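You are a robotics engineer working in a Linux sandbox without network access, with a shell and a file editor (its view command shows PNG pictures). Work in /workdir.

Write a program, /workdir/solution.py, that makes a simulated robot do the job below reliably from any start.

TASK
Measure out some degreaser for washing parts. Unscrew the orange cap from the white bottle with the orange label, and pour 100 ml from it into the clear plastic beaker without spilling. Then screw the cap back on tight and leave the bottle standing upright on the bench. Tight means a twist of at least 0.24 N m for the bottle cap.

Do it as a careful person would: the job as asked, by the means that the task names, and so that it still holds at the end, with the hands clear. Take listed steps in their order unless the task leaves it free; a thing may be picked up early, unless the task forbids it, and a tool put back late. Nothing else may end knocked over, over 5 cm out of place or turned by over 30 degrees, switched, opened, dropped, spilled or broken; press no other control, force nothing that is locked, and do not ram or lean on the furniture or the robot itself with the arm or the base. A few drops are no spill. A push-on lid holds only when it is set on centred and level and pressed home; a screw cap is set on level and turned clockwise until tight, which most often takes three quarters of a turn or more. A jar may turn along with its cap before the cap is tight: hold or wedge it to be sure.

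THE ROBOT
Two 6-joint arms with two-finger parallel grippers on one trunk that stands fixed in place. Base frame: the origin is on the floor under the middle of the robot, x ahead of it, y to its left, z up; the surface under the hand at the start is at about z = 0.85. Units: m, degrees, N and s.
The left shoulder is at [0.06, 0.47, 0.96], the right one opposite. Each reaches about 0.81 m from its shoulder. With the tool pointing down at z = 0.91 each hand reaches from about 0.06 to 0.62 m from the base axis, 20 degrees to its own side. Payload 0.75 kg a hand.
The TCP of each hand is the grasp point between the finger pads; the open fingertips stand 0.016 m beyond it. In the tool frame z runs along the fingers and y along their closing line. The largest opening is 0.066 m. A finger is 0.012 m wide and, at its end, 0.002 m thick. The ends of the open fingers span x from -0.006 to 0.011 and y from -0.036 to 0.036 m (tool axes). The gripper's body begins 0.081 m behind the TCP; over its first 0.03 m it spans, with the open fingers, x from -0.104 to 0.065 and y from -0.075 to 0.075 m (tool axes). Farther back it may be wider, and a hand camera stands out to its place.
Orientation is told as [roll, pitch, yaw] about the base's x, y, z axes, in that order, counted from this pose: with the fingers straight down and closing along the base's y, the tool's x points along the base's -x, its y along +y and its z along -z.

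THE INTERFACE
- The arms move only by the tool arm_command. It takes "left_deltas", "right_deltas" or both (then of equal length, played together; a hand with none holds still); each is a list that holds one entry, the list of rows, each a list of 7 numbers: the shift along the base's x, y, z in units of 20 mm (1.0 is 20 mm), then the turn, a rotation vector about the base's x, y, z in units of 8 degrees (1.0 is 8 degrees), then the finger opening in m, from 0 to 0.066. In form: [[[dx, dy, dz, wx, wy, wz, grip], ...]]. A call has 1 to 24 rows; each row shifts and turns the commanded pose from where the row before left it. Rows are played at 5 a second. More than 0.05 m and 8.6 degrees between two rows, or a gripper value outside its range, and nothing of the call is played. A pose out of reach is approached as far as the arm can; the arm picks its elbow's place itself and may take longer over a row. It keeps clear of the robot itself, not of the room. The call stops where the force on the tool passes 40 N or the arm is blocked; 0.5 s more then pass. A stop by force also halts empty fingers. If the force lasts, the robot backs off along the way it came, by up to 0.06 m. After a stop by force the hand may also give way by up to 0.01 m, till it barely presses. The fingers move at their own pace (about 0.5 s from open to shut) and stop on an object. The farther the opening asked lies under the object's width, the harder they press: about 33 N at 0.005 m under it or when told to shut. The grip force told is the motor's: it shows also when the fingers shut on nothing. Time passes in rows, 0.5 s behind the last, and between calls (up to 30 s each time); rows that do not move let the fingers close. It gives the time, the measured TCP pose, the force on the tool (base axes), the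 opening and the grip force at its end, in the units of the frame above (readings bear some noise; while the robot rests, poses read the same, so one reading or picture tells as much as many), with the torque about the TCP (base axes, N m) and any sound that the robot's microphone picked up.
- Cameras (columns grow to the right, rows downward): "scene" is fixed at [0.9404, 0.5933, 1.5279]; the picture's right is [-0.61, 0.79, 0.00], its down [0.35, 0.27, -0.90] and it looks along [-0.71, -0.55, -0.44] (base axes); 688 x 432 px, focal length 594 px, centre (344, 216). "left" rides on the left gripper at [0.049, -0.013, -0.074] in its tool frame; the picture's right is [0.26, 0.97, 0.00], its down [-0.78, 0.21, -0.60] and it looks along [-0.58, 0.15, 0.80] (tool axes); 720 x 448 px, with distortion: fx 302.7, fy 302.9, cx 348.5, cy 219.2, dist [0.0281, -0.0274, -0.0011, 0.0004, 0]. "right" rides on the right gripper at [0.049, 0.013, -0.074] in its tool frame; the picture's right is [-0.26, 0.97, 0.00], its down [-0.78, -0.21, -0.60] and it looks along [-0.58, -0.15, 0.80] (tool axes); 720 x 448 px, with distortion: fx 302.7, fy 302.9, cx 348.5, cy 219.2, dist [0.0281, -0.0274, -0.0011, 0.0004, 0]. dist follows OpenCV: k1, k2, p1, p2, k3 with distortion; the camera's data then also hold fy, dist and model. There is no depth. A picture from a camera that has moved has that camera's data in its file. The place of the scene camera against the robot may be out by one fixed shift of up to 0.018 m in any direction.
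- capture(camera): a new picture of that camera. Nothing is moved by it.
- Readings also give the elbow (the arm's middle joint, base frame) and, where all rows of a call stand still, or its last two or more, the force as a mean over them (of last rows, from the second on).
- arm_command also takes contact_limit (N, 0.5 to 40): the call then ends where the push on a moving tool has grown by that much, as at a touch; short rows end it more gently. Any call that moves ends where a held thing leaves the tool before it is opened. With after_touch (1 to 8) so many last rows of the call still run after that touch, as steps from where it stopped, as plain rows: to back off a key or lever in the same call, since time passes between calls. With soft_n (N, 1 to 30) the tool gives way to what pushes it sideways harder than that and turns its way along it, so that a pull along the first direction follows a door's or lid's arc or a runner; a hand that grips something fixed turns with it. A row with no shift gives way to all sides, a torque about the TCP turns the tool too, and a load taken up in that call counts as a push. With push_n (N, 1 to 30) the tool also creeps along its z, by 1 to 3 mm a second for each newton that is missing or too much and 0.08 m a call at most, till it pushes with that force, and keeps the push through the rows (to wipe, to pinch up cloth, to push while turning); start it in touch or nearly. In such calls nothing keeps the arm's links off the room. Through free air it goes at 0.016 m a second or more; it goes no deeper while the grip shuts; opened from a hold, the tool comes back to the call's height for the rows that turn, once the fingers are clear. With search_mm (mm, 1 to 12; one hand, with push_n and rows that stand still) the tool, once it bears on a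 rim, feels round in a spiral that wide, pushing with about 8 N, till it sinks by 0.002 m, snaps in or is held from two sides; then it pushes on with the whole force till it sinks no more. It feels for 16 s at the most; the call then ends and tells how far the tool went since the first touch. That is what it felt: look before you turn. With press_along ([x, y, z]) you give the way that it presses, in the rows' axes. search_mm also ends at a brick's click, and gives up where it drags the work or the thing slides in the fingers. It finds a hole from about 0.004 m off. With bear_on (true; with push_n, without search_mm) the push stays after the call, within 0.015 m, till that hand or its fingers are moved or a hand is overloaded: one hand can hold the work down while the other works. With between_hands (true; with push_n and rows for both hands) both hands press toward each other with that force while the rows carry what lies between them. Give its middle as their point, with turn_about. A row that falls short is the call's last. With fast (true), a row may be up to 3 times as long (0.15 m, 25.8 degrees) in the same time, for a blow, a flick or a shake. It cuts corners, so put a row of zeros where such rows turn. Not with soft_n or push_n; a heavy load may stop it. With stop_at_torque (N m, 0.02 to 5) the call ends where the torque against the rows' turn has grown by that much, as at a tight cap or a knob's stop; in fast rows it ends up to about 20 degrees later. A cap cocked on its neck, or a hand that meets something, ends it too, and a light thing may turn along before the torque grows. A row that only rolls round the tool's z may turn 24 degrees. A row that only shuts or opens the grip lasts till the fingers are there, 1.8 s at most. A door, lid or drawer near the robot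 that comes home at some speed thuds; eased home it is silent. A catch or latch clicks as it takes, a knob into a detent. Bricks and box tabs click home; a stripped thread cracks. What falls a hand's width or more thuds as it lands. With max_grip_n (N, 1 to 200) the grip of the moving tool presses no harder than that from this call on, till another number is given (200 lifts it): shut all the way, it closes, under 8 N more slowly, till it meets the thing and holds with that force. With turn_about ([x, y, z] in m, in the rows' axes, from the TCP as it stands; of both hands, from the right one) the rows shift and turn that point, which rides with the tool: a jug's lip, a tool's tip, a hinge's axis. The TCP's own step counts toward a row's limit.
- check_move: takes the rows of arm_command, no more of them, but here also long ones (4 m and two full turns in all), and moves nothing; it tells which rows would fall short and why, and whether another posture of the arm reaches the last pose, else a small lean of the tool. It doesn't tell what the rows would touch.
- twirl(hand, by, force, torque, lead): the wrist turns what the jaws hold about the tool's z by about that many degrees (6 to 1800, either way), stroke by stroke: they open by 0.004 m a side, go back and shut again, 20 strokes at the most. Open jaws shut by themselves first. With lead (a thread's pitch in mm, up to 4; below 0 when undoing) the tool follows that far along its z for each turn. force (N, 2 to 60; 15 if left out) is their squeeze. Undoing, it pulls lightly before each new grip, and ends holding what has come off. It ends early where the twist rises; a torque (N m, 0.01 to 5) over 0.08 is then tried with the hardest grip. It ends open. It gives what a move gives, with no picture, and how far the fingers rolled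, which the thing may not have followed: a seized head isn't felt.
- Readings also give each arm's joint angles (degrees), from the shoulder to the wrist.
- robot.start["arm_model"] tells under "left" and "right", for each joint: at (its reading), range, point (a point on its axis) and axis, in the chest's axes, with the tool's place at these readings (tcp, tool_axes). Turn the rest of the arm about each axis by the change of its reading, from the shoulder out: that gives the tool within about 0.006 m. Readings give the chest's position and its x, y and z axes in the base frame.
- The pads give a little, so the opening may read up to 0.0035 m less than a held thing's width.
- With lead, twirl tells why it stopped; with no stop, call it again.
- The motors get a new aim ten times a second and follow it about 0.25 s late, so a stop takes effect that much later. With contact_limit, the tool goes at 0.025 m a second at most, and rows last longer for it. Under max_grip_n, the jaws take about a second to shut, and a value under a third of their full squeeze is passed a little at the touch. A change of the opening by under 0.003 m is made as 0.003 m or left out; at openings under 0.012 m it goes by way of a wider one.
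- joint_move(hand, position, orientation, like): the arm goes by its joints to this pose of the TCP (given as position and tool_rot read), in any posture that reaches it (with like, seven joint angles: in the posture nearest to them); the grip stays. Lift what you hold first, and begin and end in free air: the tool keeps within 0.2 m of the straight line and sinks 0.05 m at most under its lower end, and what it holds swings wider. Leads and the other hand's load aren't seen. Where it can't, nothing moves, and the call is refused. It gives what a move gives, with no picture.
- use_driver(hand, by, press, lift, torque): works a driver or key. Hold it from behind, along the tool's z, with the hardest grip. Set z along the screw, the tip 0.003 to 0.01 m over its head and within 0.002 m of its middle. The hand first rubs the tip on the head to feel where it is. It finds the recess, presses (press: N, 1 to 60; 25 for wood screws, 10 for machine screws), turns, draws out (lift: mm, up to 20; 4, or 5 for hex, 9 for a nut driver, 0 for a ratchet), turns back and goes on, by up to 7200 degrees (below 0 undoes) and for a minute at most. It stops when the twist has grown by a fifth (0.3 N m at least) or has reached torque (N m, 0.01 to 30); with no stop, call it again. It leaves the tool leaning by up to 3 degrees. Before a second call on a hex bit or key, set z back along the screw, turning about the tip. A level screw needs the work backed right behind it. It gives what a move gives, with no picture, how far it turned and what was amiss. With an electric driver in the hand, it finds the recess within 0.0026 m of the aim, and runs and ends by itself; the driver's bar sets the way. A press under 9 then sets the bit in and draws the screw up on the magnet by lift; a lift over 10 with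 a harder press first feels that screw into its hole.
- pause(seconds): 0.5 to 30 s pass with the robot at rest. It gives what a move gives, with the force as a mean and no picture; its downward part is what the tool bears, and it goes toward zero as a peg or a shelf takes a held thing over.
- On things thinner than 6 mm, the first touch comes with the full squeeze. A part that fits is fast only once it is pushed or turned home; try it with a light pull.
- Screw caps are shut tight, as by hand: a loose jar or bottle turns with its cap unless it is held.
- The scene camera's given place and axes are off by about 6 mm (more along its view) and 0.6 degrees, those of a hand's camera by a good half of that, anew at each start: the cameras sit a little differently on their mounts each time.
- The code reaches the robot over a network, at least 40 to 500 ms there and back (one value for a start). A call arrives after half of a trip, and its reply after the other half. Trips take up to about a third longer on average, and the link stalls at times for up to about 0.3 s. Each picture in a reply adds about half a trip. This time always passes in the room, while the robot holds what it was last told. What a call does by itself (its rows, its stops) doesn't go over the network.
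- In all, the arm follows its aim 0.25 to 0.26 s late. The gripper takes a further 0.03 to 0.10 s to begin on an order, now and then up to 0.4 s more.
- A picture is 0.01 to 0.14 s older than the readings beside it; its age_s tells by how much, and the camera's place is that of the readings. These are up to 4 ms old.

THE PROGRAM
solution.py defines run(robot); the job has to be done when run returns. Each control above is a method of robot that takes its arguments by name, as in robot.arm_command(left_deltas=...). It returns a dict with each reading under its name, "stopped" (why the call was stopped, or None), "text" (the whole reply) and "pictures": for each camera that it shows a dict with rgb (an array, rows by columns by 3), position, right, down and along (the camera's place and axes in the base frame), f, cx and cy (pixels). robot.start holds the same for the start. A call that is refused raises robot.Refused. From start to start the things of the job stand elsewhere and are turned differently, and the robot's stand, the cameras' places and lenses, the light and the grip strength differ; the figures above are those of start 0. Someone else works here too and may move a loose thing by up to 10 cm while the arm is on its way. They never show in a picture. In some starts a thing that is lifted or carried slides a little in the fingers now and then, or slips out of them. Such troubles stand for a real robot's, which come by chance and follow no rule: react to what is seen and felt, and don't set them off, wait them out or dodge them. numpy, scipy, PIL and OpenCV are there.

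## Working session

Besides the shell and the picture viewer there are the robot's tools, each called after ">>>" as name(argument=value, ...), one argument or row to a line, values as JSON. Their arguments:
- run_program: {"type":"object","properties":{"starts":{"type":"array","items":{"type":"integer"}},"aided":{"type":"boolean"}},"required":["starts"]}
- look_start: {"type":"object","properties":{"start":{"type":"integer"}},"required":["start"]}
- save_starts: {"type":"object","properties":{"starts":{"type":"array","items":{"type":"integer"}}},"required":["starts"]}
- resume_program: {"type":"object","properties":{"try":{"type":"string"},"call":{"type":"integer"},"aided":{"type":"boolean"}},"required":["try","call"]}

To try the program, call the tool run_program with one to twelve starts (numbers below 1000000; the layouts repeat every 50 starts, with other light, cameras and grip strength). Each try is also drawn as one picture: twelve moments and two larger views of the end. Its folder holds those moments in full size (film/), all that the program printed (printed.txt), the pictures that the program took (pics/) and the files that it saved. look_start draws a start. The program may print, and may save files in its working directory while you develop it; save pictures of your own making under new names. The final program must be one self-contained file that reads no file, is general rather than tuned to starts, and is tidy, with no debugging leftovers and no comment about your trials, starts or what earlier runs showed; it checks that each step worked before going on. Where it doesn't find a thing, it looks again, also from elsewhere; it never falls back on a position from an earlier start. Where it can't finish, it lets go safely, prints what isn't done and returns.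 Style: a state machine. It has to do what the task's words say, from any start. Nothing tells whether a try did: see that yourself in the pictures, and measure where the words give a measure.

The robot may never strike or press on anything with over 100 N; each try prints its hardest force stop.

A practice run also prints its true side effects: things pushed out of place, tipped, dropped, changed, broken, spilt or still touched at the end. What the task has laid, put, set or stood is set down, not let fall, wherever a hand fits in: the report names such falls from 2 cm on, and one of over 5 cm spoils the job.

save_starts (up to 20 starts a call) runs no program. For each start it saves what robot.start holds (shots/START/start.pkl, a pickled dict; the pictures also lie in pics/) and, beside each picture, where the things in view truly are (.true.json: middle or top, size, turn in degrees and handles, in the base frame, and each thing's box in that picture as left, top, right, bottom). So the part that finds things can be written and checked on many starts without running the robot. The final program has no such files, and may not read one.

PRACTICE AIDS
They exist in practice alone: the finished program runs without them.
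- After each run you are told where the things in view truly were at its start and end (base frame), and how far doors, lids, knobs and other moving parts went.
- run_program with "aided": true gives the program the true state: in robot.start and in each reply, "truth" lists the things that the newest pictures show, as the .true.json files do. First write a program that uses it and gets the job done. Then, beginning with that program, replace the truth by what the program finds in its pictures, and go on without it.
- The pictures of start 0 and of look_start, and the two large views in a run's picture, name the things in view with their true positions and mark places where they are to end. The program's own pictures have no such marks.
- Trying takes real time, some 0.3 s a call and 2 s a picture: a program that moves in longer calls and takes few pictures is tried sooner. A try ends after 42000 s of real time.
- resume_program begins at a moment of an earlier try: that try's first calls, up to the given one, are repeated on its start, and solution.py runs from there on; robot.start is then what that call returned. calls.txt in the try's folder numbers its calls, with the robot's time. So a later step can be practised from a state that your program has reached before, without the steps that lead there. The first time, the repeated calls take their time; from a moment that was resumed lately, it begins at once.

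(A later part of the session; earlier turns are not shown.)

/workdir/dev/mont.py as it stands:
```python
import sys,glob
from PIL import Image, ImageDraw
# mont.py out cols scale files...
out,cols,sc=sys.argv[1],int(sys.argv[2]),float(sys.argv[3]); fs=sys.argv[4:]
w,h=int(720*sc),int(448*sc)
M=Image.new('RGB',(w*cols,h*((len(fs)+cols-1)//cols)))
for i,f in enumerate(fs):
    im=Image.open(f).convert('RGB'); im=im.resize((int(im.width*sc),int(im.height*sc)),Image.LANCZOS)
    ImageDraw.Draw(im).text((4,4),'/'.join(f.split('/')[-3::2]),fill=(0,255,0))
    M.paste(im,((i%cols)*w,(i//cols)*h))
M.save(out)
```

View /workdir/runs/056_start13/film.png

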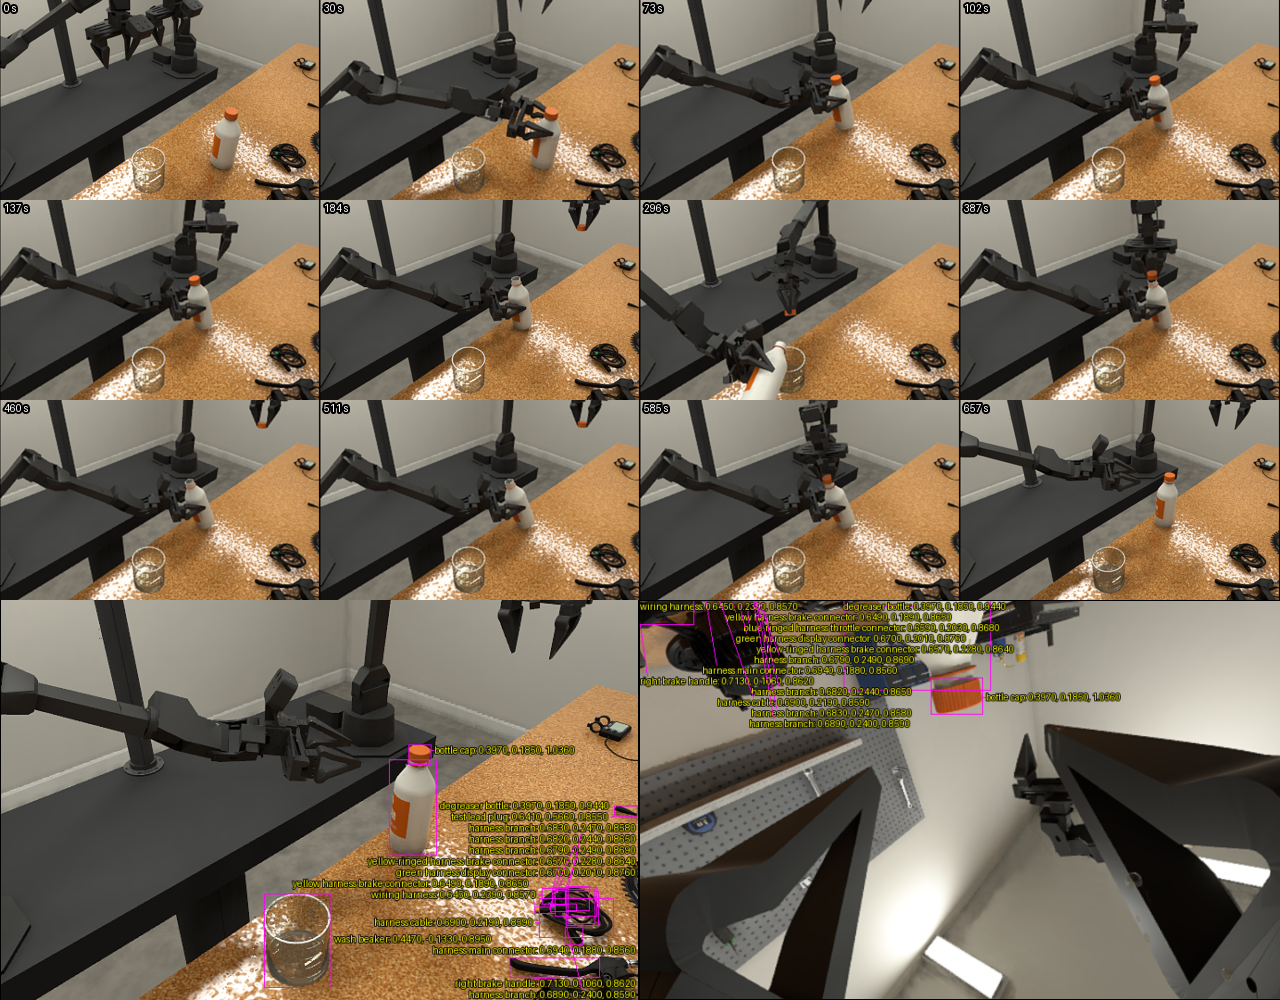

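```bash
cd /workdir; grep -v "gauge\|sight_spout" runs/056_start13/log.txt | cut -c1-400 | tail -n +121; ls runs/056_start13/pics | head -40; sed -n 36,62p runs/056_start13/calls.txt | cut -c1-260
```

```text
[344 t=506.9] SETBACK the left arm was stopped on its way left p=[0.3549 0.1017 1.05  ] aim-p=[0. 0. 0.] w=0.0318 q=[60.4, 26.0, 0.0, 58.0, -22.3, 100.6, 175.2] right p=[0.3671 0.164  0.956 ] aim-p=[ 2. -0.  2.] w=0.0625 q=[67.4, 47.8, 0.0, 77.2, 18.2, -39.5, -18.6] tle=[0.387, 0.149, 0.946]/23/-70 cap=[0.361, 0.111, 1.041]/23/-88 ker=[0.447, -0.133, 0.895]/0/76
PRINT seat: the left arm was stopped on its way
== 344 t=506.9 take_stock
== 344 t=506.9 put_back
== 346 t=511.5 bring
[347 t=511.5] look_round [ 0.4241 -0.1113  0.9492] to_room=[ 0.0295 -0.0209  0.    ] bench=0.8602 edge=0.331 gap=0.045 tle=[0.388, 0.149, 0.946]/23/-70 cap=[0.426, 0.433, 1.157]/7/-118 ker=[0.447, -0.133, 0.895]/0/76
== 347 t=511.5 offer
[351 t=518.1] sight_mouth cap [-0.9257 -0.5286  2.8735] [ 0.0037 -0.0014] mouth in cap [ 10.5864 -21.7899  97.8375] [ 0.0299 -0.4104] tle=[0.388, 0.149, 0.946]/23/-70 cap=[0.36, 0.153, 1.114]/9/-91 ker=[0.447, -0.133, 0.895]/0/76
[354 t=526.0] sight_mouth cap [-1.3024 -0.6094  3.2852] [ 0.0037 -0.0014] mouth in cap [ -2.8777  -1.788  142.4785] [-0.026  -0.0033] tle=[0.388, 0.149, 0.946]/23/-70 cap=[0.359, 0.108, 1.072]/22/-87 ker=[0.447, -0.133, 0.895]/0/76
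== 354 t=526.0 seat
[358 t=530.2] sight_mouth cap [-1.355  -0.7603  3.2094] [ 0.0037 -0.0014] mouth in cap [ -1.1678   1.3453 159.8514] [0.0145 0.0087] tle=[0.388, 0.149, 0.946]/23/-70 cap=[0.36, 0.112, 1.055]/23/-87 ker=[0.447, -0.133, 0.895]/0/76
[365 t=543.5] hook gap=9.2 left p=[0.3564 0.109  1.0475] aim-p=[ -1.  -4. -18.] w=0.0318 q=[58.4, 23.2, 0.0, 62.1, -18.7, 97.0, 175.3]
[371 t=548.8] sight_mouth cap [-1.2338 -0.6057  3.2682] [ 0.0037 -0.0014] mouth in cap [  0.0355  -2.8099 159.5857] [-0.0076 -0.0198] tle=[0.387, 0.149, 0.946]/24/-70 cap=[0.359, 0.114, 1.056]/22/-87 ker=[0.447, -0.133, 0.895]/0/76
  [372] !! arm_command ['left hand out of reach, approached as far as the arm can: row 1 (row 1: joint 6 at its end (1 is at the shoulder); short by 0.003 m and 2.0 degrees)']
[372 t=550.3] SETBACK the left arm was stopped on its way left p=[0.3544 0.1032 1.0627] aim-p=[0. 0. 0.] w=0.0318 q=[60.1, 26.2, 0.0, 55.1, -21.9, 103.3, 175.1] right p=[0.3674 0.1638 0.9559] aim-p=[ 2. -0.  2.] w=0.0625 q=[67.4, 47.8, 0.0, 77.2, 18.3, -39.5, -18.3] tle=[0.387, 0.149, 0.946]/24/-70 cap=[0.36, 0.112, 1.054]/23/-87 ker=[0.447, -0.133, 0.895]/0/76
PRINT seat: the left arm was stopped on its way
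== 372 t=550.3 take_stock
== 372 t=550.3 put_back
== 374 t=554.7 bring
[375 t=554.7] look_round [ 0.4241 -0.1113  0.9492] to_room=[ 0.0295 -0.0209  0.    ] bench=0.8602 edge=0.331 gap=0.045 tle=[0.387, 0.149, 0.946]/24/-70 cap=[0.426, 0.433, 1.143]/6/-118 ker=[0.447, -0.133, 0.895]/0/76
== 375 t=554.7 offer
[379 t=561.2] sight_mouth cap [-0.9912 -0.1658  3.0788] [ 0.0037 -0.0014] mouth in cap [ 23.7692   7.2363 110.8913] [ 0.0445 -0.4206] tle=[0.387, 0.149, 0.946]/24/-70 cap=[0.335, 0.131, 1.1]/7/-96 ker=[0.447, -0.133, 0.895]/0/76
[382 t=572.5] sight_mouth cap [-1.0671 -0.7612  3.4265] [ 0.0037 -0.0014] mouth in cap [ -1.957    0.0909 142.6196] [-0.022  -0.0037] tle=[0.387, 0.149, 0.946]/24/-70 cap=[0.356, 0.104, 1.07]/23/-91 ker=[0.447, -0.133, 0.895]/0/76
== 382 t=572.5 seat
[388 t=578.4] sight_mouth cap [-0.9796 -0.5688  3.1987] [ 0.0037 -0.0014] mouth in cap [ -0.8505  -1.1617 158.3911] [ 0.0095 -0.0024] tle=[0.387, 0.149, 0.946]/24/-70 cap=[0.358, 0.111, 1.056]/23/-91 ker=[0.447, -0.133, 0.895]/0/76
[396 t=592.2] hook gap=7.0 left p=[0.3525 0.1077 1.0439] aim-p=[ 0. -2. -2.] w=0.0318 q=[60.0, 23.8, 0.0, 62.6, -21.4, 97.7, 172.5]
== 398 t=593.3 tighten
  [402] !! arm_command ['stopped in row 11 (left hand): the torque grew by the amount asked; the commanded pose is now the measured one']
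[405 t=609.1] tighten turned=283 idle=0.04 [0.08 0.47 0.39] w=0.0318 tle=[0.387, 0.149, 0.946]/25/-70 cap=[0.362, 0.119, 1.029]/25/-19 ker=[0.447, -0.133, 0.895]/0/76
== 405 t=609.1 let_go
  [410] !! arm_command ['right hand out of reach, approached as far as the arm can: row 4 (row 4: the arm would meet the other arm; short by 0.003 m and 0.0 degrees)', 'stops so far: 1, the hardest at 40 N', 'stopped in row 4 (right hand): the force on the tool passed its limit at 40 N (the readings are from after the stop) (hand on the other arm); the commanded pose is now the measured one']
  [422] !! arm_command ['right hand out of reach, approached as far as the arm can: row 2 (row 2: the arm would meet the other arm; short by 0.004 m and 0.0 degrees)', 'stops so far: 1, the hardest at 40 N']
[423 t=634.1] SETBACK the right hand does not rise left p=[0.3658 0.117  1.105 ] aim-p=[-11.  -7.  -8.] w=0.066 q=[58.9, 28.1, 0.0, 44.2, -25.4, 111.7, -117.3] right p=[0.3679 0.178  1.016 ] aim-p=[-0. -0. -1.] w=0.066 q=[67.8, 40.9, 0.0, 69.5, 44.4, -16.9, -45.9] tle=[0.397, 0.185, 0.944]/0/-74 cap=[0.397, 0.185, 1.036]/0/-6 ker=[0.447, -0.133, 0.895]/0/76
PRINT let_go: the right hand does not rise
== 423 t=634.1 take_stock
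== 423 t=634.1 let_go
  [427] !! arm_command ['stops so far: 2, the hardest at 40 N', 'stopped in row 2 (right hand): the force on the tool passed its limit at 40 N (the readings are from after the stop) (hand on the other arm); the commanded pose is now the measured one']
[427 t=639.0] SETBACK the right arm was stopped on its way left p=[0.3644 0.1152 1.1043] aim-p=[-9. -6. -7.] w=0.0658 q=[59.2, 28.2, 0.0, 44.3, -25.4, 111.6, -117.2] right p=[0.3648 0.1756 1.0256] aim-p=[0. 0. 0.] w=0.066 q=[68.0, 39.5, 0.0, 70.3, 44.1, -16.9, -45.9] tle=[0.397, 0.185, 0.944]/0/-74 cap=[0.397, 0.185, 1.036]/0/-6 ker=[0.447, -0.133, 0.895]/0/76
PRINT let_go: the right arm was stopped on its way
== 427 t=639.0 take_stock
== 427 t=639.0 let_go
[433 t=646.2] sight_cap in tool [ 14.3851 -37.4398  84.4056] [ 0.3264 -0.2696] cam=0.80 sup=[0.1  0.39] left p=[0.3649 0.1158 1.1037] aim-p=[-10.  -6.  -6.] w=0.0658 q=[59.1, 28.2, 0.0, 44.5, -25.4, 111.5, -117.1]
PRINT Done: about 98 ml poured, cap tight, bottle standing
000_left.json
000_left.png
000_right.json
000_right.png
000_scene.json
000_scene.png
002_scene.json
002_scene.png
008_right.json
008_right.png
009_scene.json
009_scene.png
013_right.json
013_right.png
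014_scene.json
014_scene.png
017_right.json
017_right.png
021_right.json
021_right.png
025_right.json
025_right.png
030_right.json
030_right.png
040_scene.json
040_scene.png
058_right.json
058_right.png
062_right.json
062_right.png
072_scene.json
072_scene.png
075_left.json
075_left.png
081_scene.json
081_scene.png
085_left.json
085_left.png
090_scene.json
090_scene.png
36 44.8 s arm_command
37 46.3 s arm_command
38 47.4 s arm_command
39 48.5 s arm_command
40 49.6 s arm_command
41 50.7 s arm_command
42 54.0 s arm_command
43 55.2 s arm_command
44 56.2 s arm_command
45 57.4 s arm_command
46 58.5 s arm_command
47 59.5 s arm_command
48 60.6 s arm_command
49 61.8 s pause
50 62.0 s capture
51 66.7 s arm_command
52 67.9 s pause
53 68.1 s capture
54 72.7 s arm_command
55 74.0 s arm_command
56 75.9 s arm_command
57 77.8 s arm_command
58 78.9 s arm_command
59 80.6 s arm_command
60 82.1 s arm_command
61 82.2 s capture
62 85.2 s arm_command
```

```bash
cd /workdir; cat src/c_find.py
```

```text
# ---------------------------------------------------------------- finding the things

def body(view, pose, top):
    points, normal, cue = outline(view, pose, BODY, any_edge, 140, [top])
    keep = points[:, 2] < BODY[-1][0] - 0.002
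    return points[keep], normal[keep], cue


def from_below(view, pose):
    return (view.eye - pose.at(BODY[-1][0])) @ pose.axis < 0


def closed_bottle(view, pose, play=0.0):
    top = RING[:1] + tuple((height + play, radius) for height, radius in CAP)
    return [outline(view, pose, top, orange_edge, 56, [BODY] if from_below(view, pose) else []),
            body(view, pose, top)]


def open_bottle(view, pose):
    if from_below(view, pose):
        return [outline(view, pose, RING, orange_edge, 48, [BODY]), body(view, pose, RING + NECK[1:])]
    return [outline(view, pose, RING, orange_edge, 48, [NECK]), body(view, pose, RING + NECK[1:]),
            hoop(view, pose, MOUTH, BORE, dark_inside, 32)]


def held_bottle(view, pose, capped):
    """The bottle's sides, shoulder and orange top, as the hand that holds it sees them from below."""
    points, normal, cue = outline(view, pose, BODY, any_edge, 200)
    top = points[:, 2] > BODY[2][0] - 0.002
    return [(points[~top], normal[~top], cue), (points[top], normal[top], white_inside),
            outline(view, pose, RING[:1] + CAP if capped else RING, orange_edge, 64, [BODY])]


def loose_cap(view, pose):
    return [outline(view, pose, CAP, orange_edge, 72)]


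def beaker(view, pose):
    return [hoop(view, pose, RIM, RIM_RADIUS, white_line, 72), outline(view, pose, BEAKER, dim_inside, 128, [BEAKER_TOP])]


def orange_spots(view):
    """Places of what could be the cap, judged by colour and size."""
    spots = []
    for level in (0.085, 0.13, 0.18):
        mask = cv2.morphologyEx((view.orange > level).astype(np.uint8), cv2.MORPH_OPEN, np.ones((3, 3)))
        for edge in cv2.findContours(mask, cv2.RETR_EXTERNAL, cv2.CHAIN_APPROX_NONE)[0]:
            if cv2.contourArea(edge) > 60:
                rays = view.rays(edge[:, 0].astype(float))
                middle = unit(rays.max(0) + rays.min(0))
                spot = view.eye + middle * 0.0195 / np.linalg.norm(np.cross(rays, middle), axis=1).max()
                if all(norm(spot - other) > 0.06 * norm(spot - view.eye) for other in spots):
                    spots.append(spot)
    return spots


def whiteness(view, pose):
    """The share of the bottle's shoulder, on the camera's side, that looks white."""
    points = pose.place(np.vstack([circle(0.140, 0.028, 24), circle(0.148, 0.024, 24)]))
    outward = points - pose.at(0.144)
    uv = view.project(points[outward @ (view.eye - pose.at(0.144)) > 0])
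    colours = sample(view.smooth, uv[view.shows(uv)]) if view.shows(uv).sum() > 5 else np.zeros((1, 3))
    return float(np.mean((colours.min(1) > 0.62 * colours.max(1)) & (colours.max(1) > 60)))


def find_bottle(view):
    """The pose of the capped bottle standing in view, or None."""
    best, found = 0.0, None
    for spot in orange_spots(view):
        distance, rise = norm(spot - view.eye), BENCH + CAP_MIDDLE - spot[2]
        if abs(rise) > 0.03 + 0.15 * distance:
            continue
        if not view.on_hand:
            spot = spot + (spot - view.eye) * rise / (spot - view.eye)[2]
        if not in_work_area(spot):
            continue
        prior, rise = Pose([spot[0], spot[1], BENCH]), view.doubt * (distance + 0.25)
        pose = fit(view, Pose(spot - CAP_MIDDLE * UP), lambda p: closed_bottle(view, p)[:1], CAP_MIDDLE,
                   (7, 4, 2), 0.3, rise, prior=prior)
        if support(view, pose, closed_bottle(view, pose)[:1]) < 0.3:
            continue
        if view.on_hand:
            pose = best_of(view, closed_bottle(view, pose)[1:], leaned(pose, CAP_MIDDLE, 12, 1.5))[0]
        pose = fit(view, pose, lambda p: closed_bottle(view, p), CAP_MIDDLE,
                   (6, 4, 3, 2) if view.on_hand else (4, 3, 2), 0.3, rise, 8 if view.on_hand else 0.5, prior)
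        contours = closed_bottle(view, pose)
        cap, white = (support(view, pose, [c]) for c in contours)
        merit = cap + white + whiteness(view, pose)
        if len(contours[0][0]) >= 28 and cap > 0.65 and white > 0.4 and merit > max(best, 2.15):
            best, found = merit, pose
    return found


def in_work_area(point):
    return 0.18 < point[0] < 0.72 and -0.45 < point[1] < 0.40


def find_beaker(view, near=None):
    """The pose of the beaker, by its white rim; None if it isn't in view."""
    ridges = np.clip((blur(view.pale, 0.8) - blur(view.pale, 2.5)) / 0.15, -0.5, 1) * (1 - view.hidden)
    ridges = blur(ridges, 0.8)
    spans = ((0.2, 0.7), (-0.42, 0.25)) if near is None else [(c - 0.13, c + 0.13) for c in near[:2]]
    heights = np.arange(-0.03, 0.031, 0.01) if view.on_hand else [0.0]
    grid = np.stack(np.meshgrid(*(np.arange(a, b, 0.003) for a, b in spans), BENCH + np.array(heights)), -1).reshape(-1, 3)
    grid = grid[view.shows(view.project(grid + RIM * UP), 0)]
    if not len(grid):
        return None
    score = 0
    for point in circle(RIM, RIM_RADIUS, 28):
        score = score + sample(ridges, view.project(grid + point))
    best, found = 0.0, None
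    for _ in range(5):
        pose = prior = Pose(grid[score.argmax()])
        score[np.linalg.norm(grid - pose.p, axis=1) < 0.02] = -np.inf
        rise = view.doubt * norm(pose.p - view.eye)
        pose = fit(view, pose, lambda p: beaker(view, p)[:1], RIM, (5, 3, 2), 0.05, rise, 4 if view.on_hand else 0.5, prior)
        rim = beaker(view, pose)[:1]
        inner, outer = ([hoop(view, pose, RIM, RIM_RADIUS * k, white_line, 72)] for k in (0.8, 1.2))
        merit = support(view, pose, rim) - 0.5 * (support(view, pose, inner) + support(view, pose, outer))
        if len(rim[0][0]) >= 30 and merit > best:
            best, found = merit, pose
    return found if best > (0.6 if view.on_hand else 0.4) else None


def refind(view, guess, contours_of, pivot, slide=0.012, lean=6.0):
    """The pose of a thing that is known to lie about at 'guess', and the support of each contour."""
    pose = best_of(view, contours_of(view, guess), slid(view, guess, pivot, slide))[0]
    pose = fit(view, pose, lambda p: contours_of(view, p), pivot, (6, 4), slide, slide, lean, guess)
    pose = best_of(view, contours_of(view, pose), leaned(pose, pivot, lean, 1.0))[0]
    pose = fit(view, pose, lambda p: contours_of(view, p), pivot, (4, 3, 2, 2), slide, slide, lean, guess)
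    return pose, [support(view, pose, [contour]) for contour in contours_of(view, pose)]


def track_bottle(view, guess):
    """The capped bottle, looked for first where it is thought to be and then all over the picture."""
    if view.shows(view.project(guess.at(CAP_MIDDLE))):
        pose, (cap, white) = refind(view, guess, closed_bottle, CAP_MIDDLE, 0.015)
        if cap > 0.8 and white > 0.6:
            return pose
    return find_bottle(view)


def track_cap(view, guess):
    """The bottle as its cap would close it: a loose cap stands higher on the neck, and the pose is raised with it."""
    fits = []
    for play in (0.0, 0.002, 0.004):
        pose, (cap, white) = refind(view, guess, partial(closed_bottle, play=play), CAP_MIDDLE, 0.015)
        fits.append((cap * (white > 0.6), play, pose.shifted(play * pose.axis)))
        if fits[-1][0] > 0.93:
            break
    sure, _, pose = max(fits)
    return pose if sure > 0.75 else find_bottle(view) or (pose if sure > 0.55 else None)


def track_open_bottle(view, guess, slide=0.012):
    """The open bottle, looked for first where it is thought to be, then farther off and leaning every way."""
    best, found = 0.0, None
    for start, reach in [(guess, slide)] + [(pose, slide + 0.028) for pose in leaned(guess, MOUTH, 8, 8)]:
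        pose, (ring, white, *_) = refind(view, start, open_bottle, MOUTH, reach, 5)
        if ring > 0.8 and white > 0.65:
            return pose
        if ring > 0.5 and white > 0.4 and ring + white > best:
            best, found = ring + white, pose
    return found


def grip_at(height, depth=0.0, lean=0.0):
    """The bottle in the right tool's frame: held at some height over its foot, and so far out and leaning away."""
    axes = turn([0, lean - 90, 0])
    return Pose(depth * UP - height * axes[:, 2], axes)


def find_hold(view, capped):
    """The bottle in the right tool's frame, by that hand's camera; None if the picture doesn't tell."""
    contours_of = partial(held_bottle, view, capped=capped)

    def merit(pose):
        return np.dot([support(view, pose, [contour]) for contour in contours_of(pose)], (1.0, 0.7, 0.5))

    rough = []
    for height, lean in product(np.arange(0.08, 0.135, 0.01), range(-30, 31, 12)):
        steps = product(np.arange(-0.004, 0.005, 0.002), np.arange(-0.02, 0.011, 0.002), range(-5, 6, 2))
        trials = [view.tool @ grip_at(height + up, depth, lean + more) for up, depth, more in steps]
        rough += best_of(view, contours_of(view.tool @ grip_at(height, 0, lean)), trials)
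    fits = [fit(view, pose, contours_of, 0.1, (8, 5, 3, 2), 0.003, 0.004, 2) for pose in sorted(rough, key=merit)[-12:]]
    pose = max(fits, key=merit)
    return view.tool.inverse @ pose if merit(pose) > 1.1 else None


def track_beaker(view, guess):
    """The beaker, looked for first where it is thought to be and then round about."""
    for search in (lambda: guess, lambda: find_beaker(view, guess.p), lambda: find_beaker(view)):
        start = search()
        if start:
            pose, (rim, wall) = refind(view, start, beaker, RIM, 0.008)
            if rim > 0.6 and wall > 0.4:
                return pose
    return None


def grounded(view, pose, pivot, height):
    """The pose, slid along the line of sight till its foot is at some height."""
    sight = pose.at(pivot) - view.eye
    return pose.shifted(sight * (height - pose.p[2]) / sight[2])


def edge_gap(view, foot):
    """How far a bottle stands from the bench's front edge, where the warm cork ends; None if that isn't in view."""
    gaps, sides = np.arange(0.0, 0.40, 0.002), np.arange(-0.3, 0.3, 0.004)[:, None]
    warmth = np.log((view.smooth[..., 0] + 30) / (view.smooth[..., 2] + 30))
    best, found = 0.15, None
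    for skew in np.arange(-0.12, 0.121, 0.02):
        flat = np.stack(np.broadcast_arrays(skew * sides - gaps, sides, 0.0), -1)
        uv = view.project(Pose(foot.p, swing(UP, foot.axis)).place(flat))
        values, shown = sample(warmth, uv), view.shows(uv)
        counted = shown[:, :-6] & shown[:, 6:]
        step = ((values[:, :-6] - values[:, 6:]) * counted).sum(0) / np.maximum(counted.sum(0), 60)
        step = gaussian_filter1d(step, 1.5)
        if step.max() > best:
            best, found = step.max(), float(gaps[step.argmax() + 3])
    behind, _, above = (view.eye - foot.p) * [-1, 1, 1]
    return found and found - BENCH_FACE * max(behind - found, 0) / above


def finger_edges(view, tool):
    """The edges of the open fingers' ends, as the hand's own camera sees them."""
    contours = []
    for side in (1, -1):
        outer, inner = np.array([[0.0055, side * 0.0352, 0.0224], [-0.0055, side * 0.0352, 0.0224]])
        lines = (outer + np.outer(np.linspace(0.002, 0.030, 24), [0.221, side * 0.374, -1]),
                 outer + np.outer(np.linspace(0.15, 0.85, 8), inner - outer),
                 inner + np.outer(np.linspace(0.003, 0.035, 24), [-0.196, 0, -1]))
        middle = view.project(tool.place([0, side * 0.042, -0.01]))
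        for points in lines:
            uv = view.project(tool.place(points))
            contours.append((points, normals(uv, np.gradient(uv, axis=0), middle)))
    return [(*map(np.vstack, zip(*contours)), dark_inside)]


def camera_error(view, tool):
    """How far a hand's camera sits from its given place (tool axes), and how well the picture bears that out."""
    steps = np.arange(-0.010, 0.0101, 0.001)
    trials = [tool.shifted(tool.R @ [x, y, z]) for x in steps for y in steps for z in (-0.005, 0, 0.005)]
    seen = best_of(view, finger_edges(view, tool), trials)[0]
    seen = fit(view, seen, lambda p: finger_edges(view, p), 0, (8, 5, 3, 2), 0.005, 0.005, prior=tool)
    return -tool.inverse.place(seen.p), support(view, seen, finger_edges(view, seen))
```

```bash
cd /workdir; cat src/b_view.py
```

```text
# ---------------------------------------------------------------- pictures

def blur(image, sigma):
    return cv2.GaussianBlur(image, (0, 0), sigma)


def sample(image, uv):
    """Values of an image at pixel places of any shape; places outside take the edge's."""
    flat = np.nan_to_num(uv.reshape(-1, 2)).astype(np.float32)
    rows = -(-len(flat) // 1024)
    grid = np.resize(flat, (rows, 1024, 2))
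    values = cv2.remap(image, grid, None, cv2.INTER_LINEAR, borderMode=cv2.BORDER_REPLICATE)
    return values.reshape(-1, *image.shape[2:])[:len(flat)].reshape(uv.shape[:-1] + image.shape[2:])


class View:
    """A picture with its camera. Pixels where 'hidden' is set tell nothing."""

    def __init__(self, picture, tool=None, width=0.0):
        self.rgb = picture["rgb"][..., :3].astype(np.float32)
        self.eye = np.array(picture["position"], float)
        self.axes = np.array([picture[k] for k in ("right", "down", "along")], float)
        self.focal = np.array([picture["f"], picture.get("fy", picture["f"])], float)
        self.centre = np.array([picture["cx"], picture["cy"]], float) - 0.5
        self.dist = np.array(picture.get("dist", np.zeros(5)), float)
        self.hidden = np.zeros(self.rgb.shape[:2], np.float32)
        self.tool, self.on_hand = tool, tool is not None
        self.doubt = 0.06 if self.on_hand else 0.01
        if self.on_hand:
            for side in (1, -1):
                self.hide(tool.place(finger(side, width)), 7)

    def pinhole(self, points):
        c = (np.asarray(points) - self.eye) @ self.axes.T
        return c[..., :2] / np.maximum(c[..., 2:], 1e-3)

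    def project(self, points):
        xy = self.pinhole(points)
        x, y = np.moveaxis(xy / np.maximum(np.linalg.norm(xy, axis=-1, keepdims=True) / 4, 1), -1, 0)
        k1, k2, p1, p2, k3 = self.dist
        r = np.minimum(x * x + y * y, 2.2)
        gain = 1 + r * (k1 + r * (k2 + r * k3))
        bent = np.stack([x * gain + 2 * p1 * x * y + p2 * (r + 2 * x * x),
                         y * gain + p1 * (r + 2 * y * y) + 2 * p2 * x * y], -1)
        return bent * self.focal + self.centre

    def rays(self, uv):
        flat = (np.reshape(uv, (-1, 1, 2)) - self.centre) / self.focal
        xy = cv2.undistortPoints(flat, np.eye(3), self.dist)[:, 0]
        rays = np.c_[xy, np.ones(len(xy))] @ self.axes
        return rays / np.linalg.norm(rays, axis=1, keepdims=True)

    def shows(self, uv, margin=2):
        rows, columns = self.hidden.shape
        inside = ((uv >= margin) & (uv <= np.array([columns, rows]) - 1 - margin)).all(-1)
        return inside & (sample(self.hidden, uv) < 0.5)

    def hide(self, points, margin=3):
        """Marks the convex outline of these points as hidden."""
        hull = cv2.convexHull(np.round(self.project(points)).astype(np.int32))
        cv2.fillConvexPoly(self.hidden, hull, 1.0)
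        cv2.polylines(self.hidden, [hull], True, 1.0, 2 * margin)

    @cached_property
    def smooth(self):
        return blur(self.rgb, 0.7)

    @cached_property
    def redness(self):
        """High on the cap, ring and label; nil or less on the bench, on white and on black."""
        red, green, blue = np.moveaxis(self.smooth, 2, 0)
        return red - green - 0.9 * np.maximum(green - blue, 0)

    @cached_property
    def orange(self):
        return self.redness / (self.smooth[..., 0] + 50)

    @cached_property
    def bright(self):
        return self.smooth.max(2)

    @cached_property
    def pale(self):
        """The log of the weakest colour: high on white things, low on the bench."""
        return np.log(self.smooth.min(2) + 20)

    @cached_property
    def tones(self):
        return np.dstack([np.log(self.smooth + 30), 2.5 * self.orange])


# ---------------------------------------------------------------- fitting outlines
# A contour is (points in the thing's frame, their outward normals in the picture, cue).
# A cue tells how much the picture looks like that contour along the normals.

def across(image, uv, normal, steps, width=1):
    tangent = normal[:, ::-1] * [1, -1]
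    line = uv[:, None] + steps[None, :, None] * normal[:, None]
    return np.mean([sample(image, line + k * tangent[:, None]) for k in range(-width, width + 1)], 0)


def orange_edge(view, uv, normal, steps):
    light = sample(view.smooth, uv - 2 * normal)[:, :1] + 50
    return (across(view.redness, uv, normal, steps - 1.2) - across(view.redness, uv, normal, steps + 1.2)) / (0.1 * light)


def any_edge(view, uv, normal, steps):
    step = across(view.tones, uv, normal, steps - 1.2, 3) - across(view.tones, uv, normal, steps + 1.2, 3)
    return np.linalg.norm(step, axis=-1) / 0.25


def white_inside(view, uv, normal, steps):
    return any_edge(view, uv, normal, steps) * (across(view.orange, uv, normal, steps - 4) < 0.06)


def dark_inside(view, uv, normal, steps):
    return (across(view.bright, uv, normal, steps + 1, 2) - across(view.bright, uv, normal, steps - 1, 2)) / 40


def dim_inside(view, uv, normal, steps):
    red = view.tones[..., 0].copy()
    return (across(red, uv, normal, steps + 1.2, 4) - across(red, uv, normal, steps - 1.2, 4)) / 0.13


def white_line(view, uv, normal, steps):
    sides = np.maximum(across(view.pale, uv, normal, steps - 3, 2), across(view.pale, uv, normal, steps + 3, 2))
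    return (across(view.pale, uv, normal, steps, 2) - sides) / 0.3


@cache
def surface(profile):
    heights, radii = np.array(profile).T
    levels = np.union1d(heights, np.arange(heights[0], heights[-1], 0.012))
    return np.vstack([circle(level, np.interp(level, heights, radii), 72) for level in levels])


def silhouette(view, pose, profile):
    """The corners of a convex part's outline, in order, in the thing's frame."""
    local = surface(profile)
    xy = view.pinhole(pose.place(local))
    near = np.linalg.norm(xy, axis=1) < 2
    if near.sum() < 3:
        return local[:3]
    return local[near][cv2.convexHull((xy[near] * 1000).astype(np.float32), returnPoints=False)[:, 0]]


def outline(view, pose, profile, cue, count=64, behind=()):
    """The outline of a convex part, less what falls within the parts that 'behind' lists."""
    corners = silhouette(view, pose, profile)
    corners = np.vstack([corners, corners[0]])
    run = np.r_[0, np.cumsum(np.linalg.norm(np.diff(view.project(pose.place(corners)), axis=0), axis=1))] + 1e-9
    places = np.linspace(0, run[-1], count, endpoint=False)

    def along(where):
        return np.column_stack([np.interp(where % run[-1], run, corners[:, k]) for k in range(3)])

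    points = along(places)
    tangent = view.project(pose.place(along(places + 1.5))) - view.project(pose.place(along(places - 1.5)))
    return trimmed(view, pose, (points, normals(view.project(pose.place(points)), tangent), cue), behind)


def hoop(view, pose, height, radius, cue, count=64, behind=()):
    """A circle round the thing's axis."""
    points = circle(height, radius, count)
    uv = view.project(pose.place(points))
    return trimmed(view, pose, (points, normals(uv, np.roll(uv, 1, 0) - np.roll(uv, -1, 0)), cue), behind)


def normals(uv, tangent, inside=None):
    normal = tangent[:, ::-1] * [1, -1] / np.maximum(np.linalg.norm(tangent, axis=1, keepdims=True), 1e-9)
    return normal * np.sign(((uv - (uv.mean(0) if inside is None else inside)) * normal).sum())


def trimmed(view, pose, contour, profiles):
    points, normal, cue = contour
    uv = view.project(pose.place(points))
    keep = view.shows(uv)
    for profile in profiles:
        hull = view.project(pose.place(silhouette(view, pose, profile))).astype(np.float32)
        keep &= np.array([cv2.pointPolygonTest(hull, (float(u), float(v)), True) < -1.5 for u, v in uv])
    return points[keep], normal[keep], cue


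def trace(view, pose, contours, reach):
    """For each contour point: where its cue peaks within reach pixels, and how surely."""
    steps = np.arange(-reach, reach + 0.01, 0.5)
    rows = []
    for points, normal, cue in contours:
        if len(points):
            uv = view.project(pose.place(points))
            response = cue(view, uv, normal, steps)
            best = np.clip((response * (1 - 0.3 * (steps / reach) ** 2)).argmax(1), 1, len(steps) - 2)
            before, peak, after = (response[np.arange(len(uv)), best + k] for k in (-1, 0, 1))
            offset = steps[best] + 0.5 * np.clip((after - before) / np.maximum(4 * peak - 2 * before - 2 * after, 1e-6), -1, 1)
            rows.append(np.c_[points, normal, uv + offset[:, None] * normal, offset, np.clip(peak, 0, 1)])
    rows = np.vstack(rows) if rows else np.zeros((0, 9))
    return rows[:, :3], rows[:, 3:5], rows[:, 5:7], rows[:, 7], rows[:, 8]


def support(view, pose, contours):
    """The share of the contours that the picture bears out."""
    *_, offset, sure = trace(view, pose, contours, 3)
    return float(np.mean((abs(offset) < 1.5) * sure)) if len(sure) >= 12 else 0.0


def fit(view, pose, contours_of, pivot, reaches, slack=0.05, rise=0.05, lean=0.0, prior=None):
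    """Moves a thing's pose till its contours lie on the picture's.

    slack, rise and lean tell how far the point at height 'pivot' may be off the prior's
    sideways and upward, and its axis off the prior's direction.
    """
    prior = pose if prior is None else prior
    for reach in reaches:
        points, normal, target, _, sure = trace(view, pose, contours_of(pose), reach)
        if len(points) < 8:
            break
        scale = max(0.6, reach / 4)

        def moved(x, start=pose):
            tilt = start.R @ [x[3], x[4], 0] if lean else np.zeros(3)
            return start.turned(turn(tilt), start.at(pivot)).shifted(x[:3] / 1000)

        def misfit(x):
            trial = moved(x)
            miss = ((view.project(trial.place(points)) - target) * normal).sum(1) / scale
            drift = (trial.at(pivot) - prior.at(pivot)) / [slack, slack, rise]
            tilt = np.degrees(trial.axis - prior.axis) / lean if lean else x[3:]
            return np.r_[0.6 * sure * np.sign(miss) * np.sqrt(np.log1p(miss ** 2)), drift, tilt]

        pose = moved(least_squares(misfit, np.zeros(5), diff_step=None, max_nfev=12).x)
    return pose


def best_of(view, contours, trials, count=1):
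    """The trial poses at which the picture bears the contours out best, give or take two pixels."""
    places, axes = np.array([t.p for t in trials]), np.array([t.R for t in trials])
    score = np.zeros(len(trials))
    for points, normal, cue in contours:
        if len(points):
            uv = view.project(np.einsum("nij,mj->nmi", axes, points) + places[:, None]).reshape(-1, 2)
            response = cue(view, uv, np.tile(normal, (len(trials), 1)), np.array([-1.5, 0, 1.5])).max(1)
            score += (np.clip(response, 0, 1) * view.shows(uv)).reshape(len(trials), -1).mean(1)
    return [trials[k] for k in np.argsort(-score)[:count]]


def leaned(pose, pivot, most, step):
    """The pose, leaned every way about the point at height 'pivot'."""
    steps = np.arange(-most, most + 0.01, step)
    return [pose.turned(turn(pose.R @ [a, b, 0]), pose.at(pivot))
            for a in steps for b in steps if math.hypot(a, b) <= most + step / 2]


def slid(view, pose, pivot, most):
    """The pose, shifted every way across the line of sight, in steps of a few pixels."""
    sight = pose.at(pivot) - view.eye
    side = unit(np.cross(sight, view.axes[1]))
    down = unit(np.cross(sight, side))
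    steps = np.arange(-most, most + 1e-6, max(2.5 * norm(sight) / view.focal[0], most / 20))
    return [pose.shifted(a * side + b * down) for a in steps for b in steps]
```

```bash
cd /workdir; python dev/mont.py /tmp/m.png 2 1.0 runs/056_start13/pics/030_right.png runs/056_start13/pics/058_right.png runs/056_start13/pics/062_right.png runs/056_start13/pics/072_scene.png; cat dev/e16.py; cat dev/slide.py; grep -h "find_hold" runs/05[2-6]*/log.txt | cut -c1-200 | wc -l; grep "find_hold None" runs/05[2-6]*/log.txt | cut -c1-200
```

```text
def rel(j):
    t=TRUTH; b=np.array(t['degreaser bottle']['centre']); c=np.array(t['bottle cap']['centre']); a=unit(c-b); f=heading(bearing(j.right.pose.axis))
    return f"true lean along={np.degrees(np.arcsin(a@f)):.1f} side={np.degrees(np.arcsin(a@np.cross(UP,f))):.1f} z={b[2]} centre along={(b-j.right.pose.p)@f*1000:.0f} h={(j.right.pose.p[2]-.85)*1000:.0f} w={j.right.width}"
_fh2=find_hold
def find_hold(v,capped):
    t=time.process_time(); r=_fh2(v,capped); t=time.process_time()-t; JOB.rig.scene(); say('    ',f'{t:.1f}s foot={r and r.p[2]*1000}',rel(JOB)); return r
def run(robot):
    j=job_for(robot); R=j.right; s=which()
    def bring():
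        j.rig.scene(); say('BASE',rel(j))
        drags={2:[(.03,-.045),(.02,.035)],8:[(.035,-.03),(.03,.05)],24:[(.02,-.06),(.035,.02)],26:[(.038,-.055),(.01,.03)],1:[(.01,-.035),(.03,.04)],4:[(.03,.03),(.015,-.05)]}[s]
        for up,d in drags:
            try:
                R.grip(OPEN); R.rise(up); R.grip(0.0); R.ease(-.015)
                R.nudge(d*heading(bearing(R.pose.axis)),pace=.006)
                j.check_hold(); j.note_standing(); j.rig.scene(); say('DRAGGED',up,d,rel(j))
                Job.regrip(j); j.rig.scene(); say('AFTER',rel(j))
            except Setback as e: say('FAILED',e); j.rig.scene(); say(rel(j)); break
        return None
    j.bring=bring
    j.run()
import re,glob
for f in sorted(glob.glob('runs/04[2-9]*/log.txt')+glob.glob('runs/05*/log.txt')):
    prev=None;out=[];lo=None;pour=False
    for l in open(f):
        if l.startswith('== ') and 'carry' in l: pour=True
        m=re.search(r'land from right p=\[(.*?)\] aim-p=\[(.*?)\].* to right p=\[(.*?)\] aim-p=\[([^\]]*)',l)
        if m: lo=(float(m[1].split()[2])-float(m[3].split()[2]))*1e3,m[2].split()[2]
        m=re.search(r'note_standing held=(\S+).* w=(\S+)',l)
        if m:
            h=float(m[1]); t=re.search(r'tle=\[.*?\]/(\d+)',l)
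            if lo and prev and h-prev>9: out.append(f"{'P' if pour else 'c'}:{h-prev:.0f}mm lean={t and t[1]} sank={lo[0]:.0f} lead={lo[1]} w={m[2]}")
            prev=h;lo=None;pour=False
    if out: print(f[5:-8],' | '.join(out))
88
runs/052_start8/log.txt:[66 t=92.8] find_hold None was h=117.1 at=[0. 0. 0.] lean=0.0 side=-0.0 w 0.062 0.0625
runs/052_start8/log.txt:[73 t=104.8] find_hold None was h=117.1 at=[0. 0. 0.] lean=0.0 side=-0.0 w 0.066 0.0625
runs/054_start33/log.txt:[116 t=139.9] find_hold None was h=81.8 at=[0. 0. 0.] lean=0.0 side=-0.0 w 0.0619 0.0619
runs/056_start13/log.txt:[50 t=61.8] find_hold None was h=124.7 at=[0. 0. 0.] lean=0.0 side=-0.0 w 0.0634 0.0625
runs/056_start13/log.txt:[53 t=67.9] find_hold None was h=124.7 at=[0. 0. 0.] lean=0.0 side=-0.0 w 0.0634 0.0625
```

View /tmp/m.png

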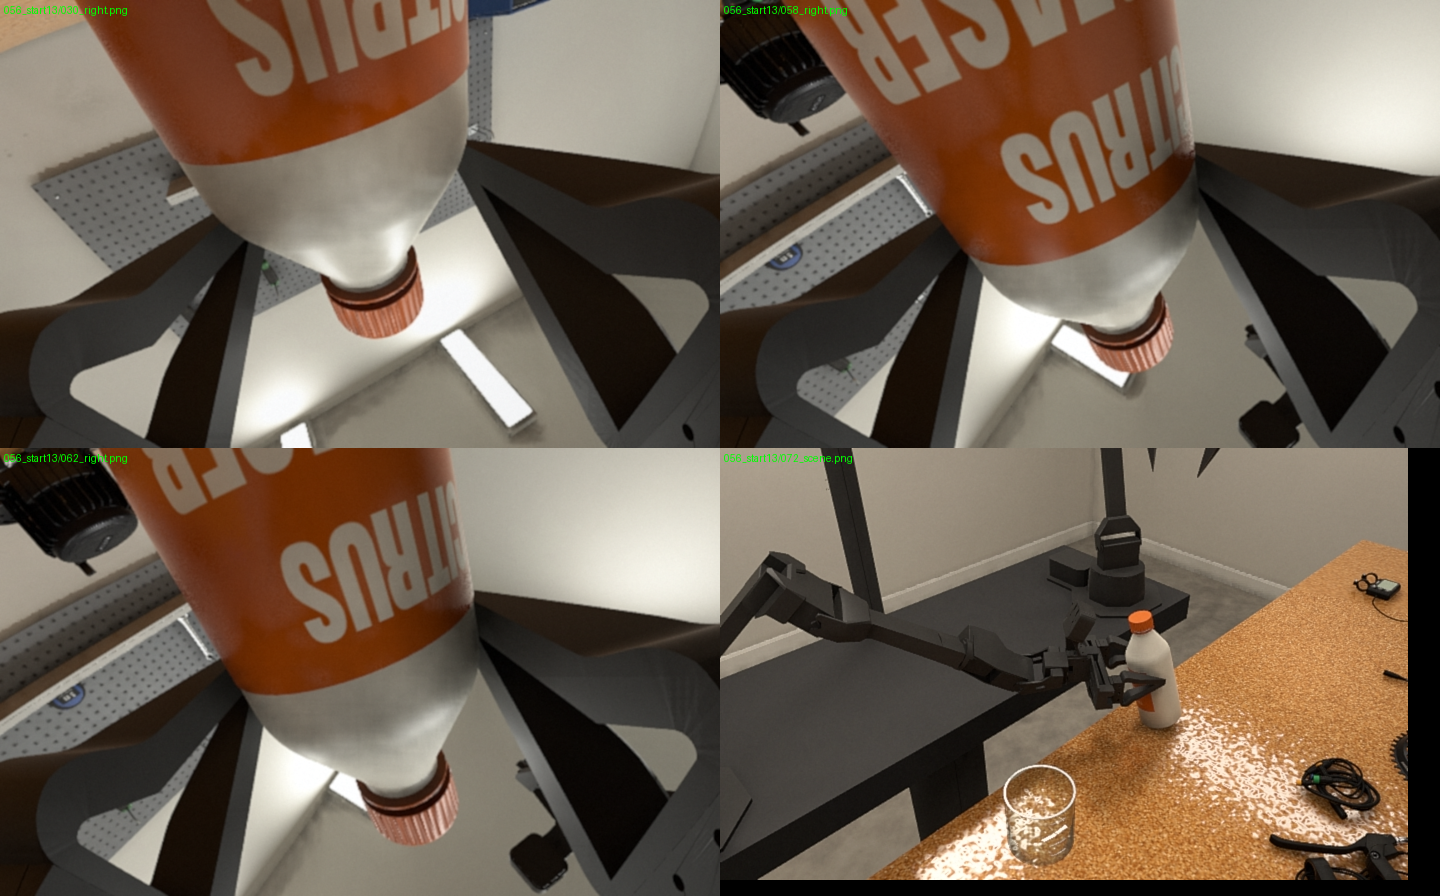

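```bash
cd /workdir; python dev/slide.py; grep -l find_hold dev/*.py; cat dev/util.py; cat runs/056_start13/pics/058_right.json | head -c 1500; nproc
```

```text
043_start12 P:14mm lean=None sank=31 lead=8. w=0.0609
043_start16 c:38mm lean=None sank=0 lead=-17. w=0.0636 | P:28mm lean=None sank=22 lead=11. w=0.061
043_start21 P:11mm lean=None sank=37 lead=15. w=0.0613
044_start28 P:11mm lean=11 sank=34 lead=12. w=0.06
049_start27 P:13mm lean=5 sank=38 lead=12. w=0.0603
049_start28 c:18mm lean=3 sank=5 lead=19. w=0.0627
049_start54 c:19mm lean=0 sank=1 lead=18. w=0.0633
049_start55 c:15mm lean=5 sank=36 lead=15. w=0.0616
050_start2 c:19mm lean=3 sank=0 lead=22. w=0.062
050_start26 c:22mm lean=2 sank=0 lead=17. w=0.0623
050_start8 c:16mm lean=2 sank=1 lead=20. w=0.062
051_start2 c:41mm lean=15 sank=0 lead=-30. w=0.0637
051_start24 c:31mm lean=4 sank=1 lead=14. w=0.0637
051_start8 c:40mm lean=7 sank=0 lead=-23. w=0.0625
053_start55 c:14mm lean=0 sank=-0 lead=45. w=0.0623
054_start30 P:28mm lean=None sank=22 lead=-3. w=0.0614 | P:17mm lean=None sank=52 lead=5. w=0.0614
054_start31 P:16mm lean=None sank=36 lead=11. w=0.0605
054_start39 P:10mm lean=None sank=40 lead=11. w=0.0619
056_start13 c:36mm lean=7 sank=0 lead=2. w=0.0634
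056_start26 P:10mm lean=11 sank=66 lead=10. w=0.0598
056_start30 P:16mm lean=0 sank=35 lead=10. w=0.0622
056_start35 c:9mm lean=0 sank=18 lead=40. w=0.0621
dev/e16.py
dev/hook.py
dev/mock.py
dev/p1.py
dev/t35.py
import json,glob,pickle,numpy as np,cv2
from PIL import Image
def load(f):
    c=json.load(open(f[:-4]+'.json'))
    c={k:(np.array(v) if isinstance(v,list) else v) for k,v in c.items()}
    c['rgb']=np.array(Image.open(f).convert('RGB')); return c
def truth(s): return {t['name']:t for c in('scene','left','right') for t in json.load(open(f'shots/{s}/pics/000_{c}.true.json'))['things']}
def sheet(ims,cols,out='dev/v.png'):
    h=max(i.shape[0] for i in ims); w=max(i.shape[1] for i in ims)
    M=np.zeros((h*((len(ims)+cols-1)//cols),w*cols,3),np.uint8)
    for k,i in enumerate(ims): M[(k//cols)*h:(k//cols)*h+i.shape[0],(k%cols)*w:(k%cols)*w+i.shape[1]]=i if i.ndim==3 else i[...,None]
    Image.fromarray(M).save(out)
COL=[(0,0,0),(230,25,75),(60,180,75),(0,130,200),(245,130,48),(145,30,180),(70,200,200),(240,50,230),(128,128,0),(128,0,0),(0,0,128),(128,128,128)]
def plot(curves,w=780,h=420,xstep=5,title=''):
    im=np.full((h,w,3),255,np.uint8); xs=np.concatenate([c[0] for c in curves]); ys=np.concatenate([c[1] for c in curves])
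    x0,x1,y0,y1=xs.min(),xs.max(),np.nanmin(ys),np.nanmax(ys)+1e-9
    X=lambda x:(np.asarray(x)-x0)/(x1-x0)*(w-50)+45; Y=lambda y:h-20-(np.asarray(y)-y0)/(y1-y0)*(h-30)
    for x in np.arange(np.ceil(x0/xstep)*xstep,x1,xstep): cv2.line(im,(int(X(x)),0),(int(X(x)),h-18),(220,)*3); cv2.putText(im,f'{x:g}',(int(X(x))-8,h-5),0,.4,(0,0,0))
    st=10**np.floor(np.log10((y1-y0)/2.5))
    if (y1-y0)/st>12: st*=2
    for y in np.arange(np.ceil(y0/st)*st,y1,st): cv2.line(im,(45,int(Y(y))),(w,int(Y(y))),(220,)*3); cv2.putText(im,f'{y:.3g}',(0,int(Y(y))+4),0,.4,(0,0,0))
    for k,c in enumerate(curves):
        cv2.polylines(im,[np.round(np.c_[X(c[0]),Y(np.nan_to_num(c[1]))]*16).astype(np.int32)],False,COL[k%12],1,cv2.LINE_AA,4)
        if len(c)>2: cv2.putText(im,str(c[2]),(w-60,14+14*k),0,.45,COL[k%12])
    cv2.putText(im,title,(60,14),0,.5,(0,0,0)); return im
{"position": [0.3294, 0.1314, 0.9273], "right": [-0.8152, 0.5421, 0.2038], "down": [-0.2344, -0.6305, 0.7399], "along": [0.5297, 0.5554, 0.6411], "f": 302.7, "cx": 348.5, "cy": 219.2, "fy": 302.9, "dist": [0.0281, -0.0274, -0.0011, 0.0004, 0], "model": "radial", "age_s": 0.034}2
```

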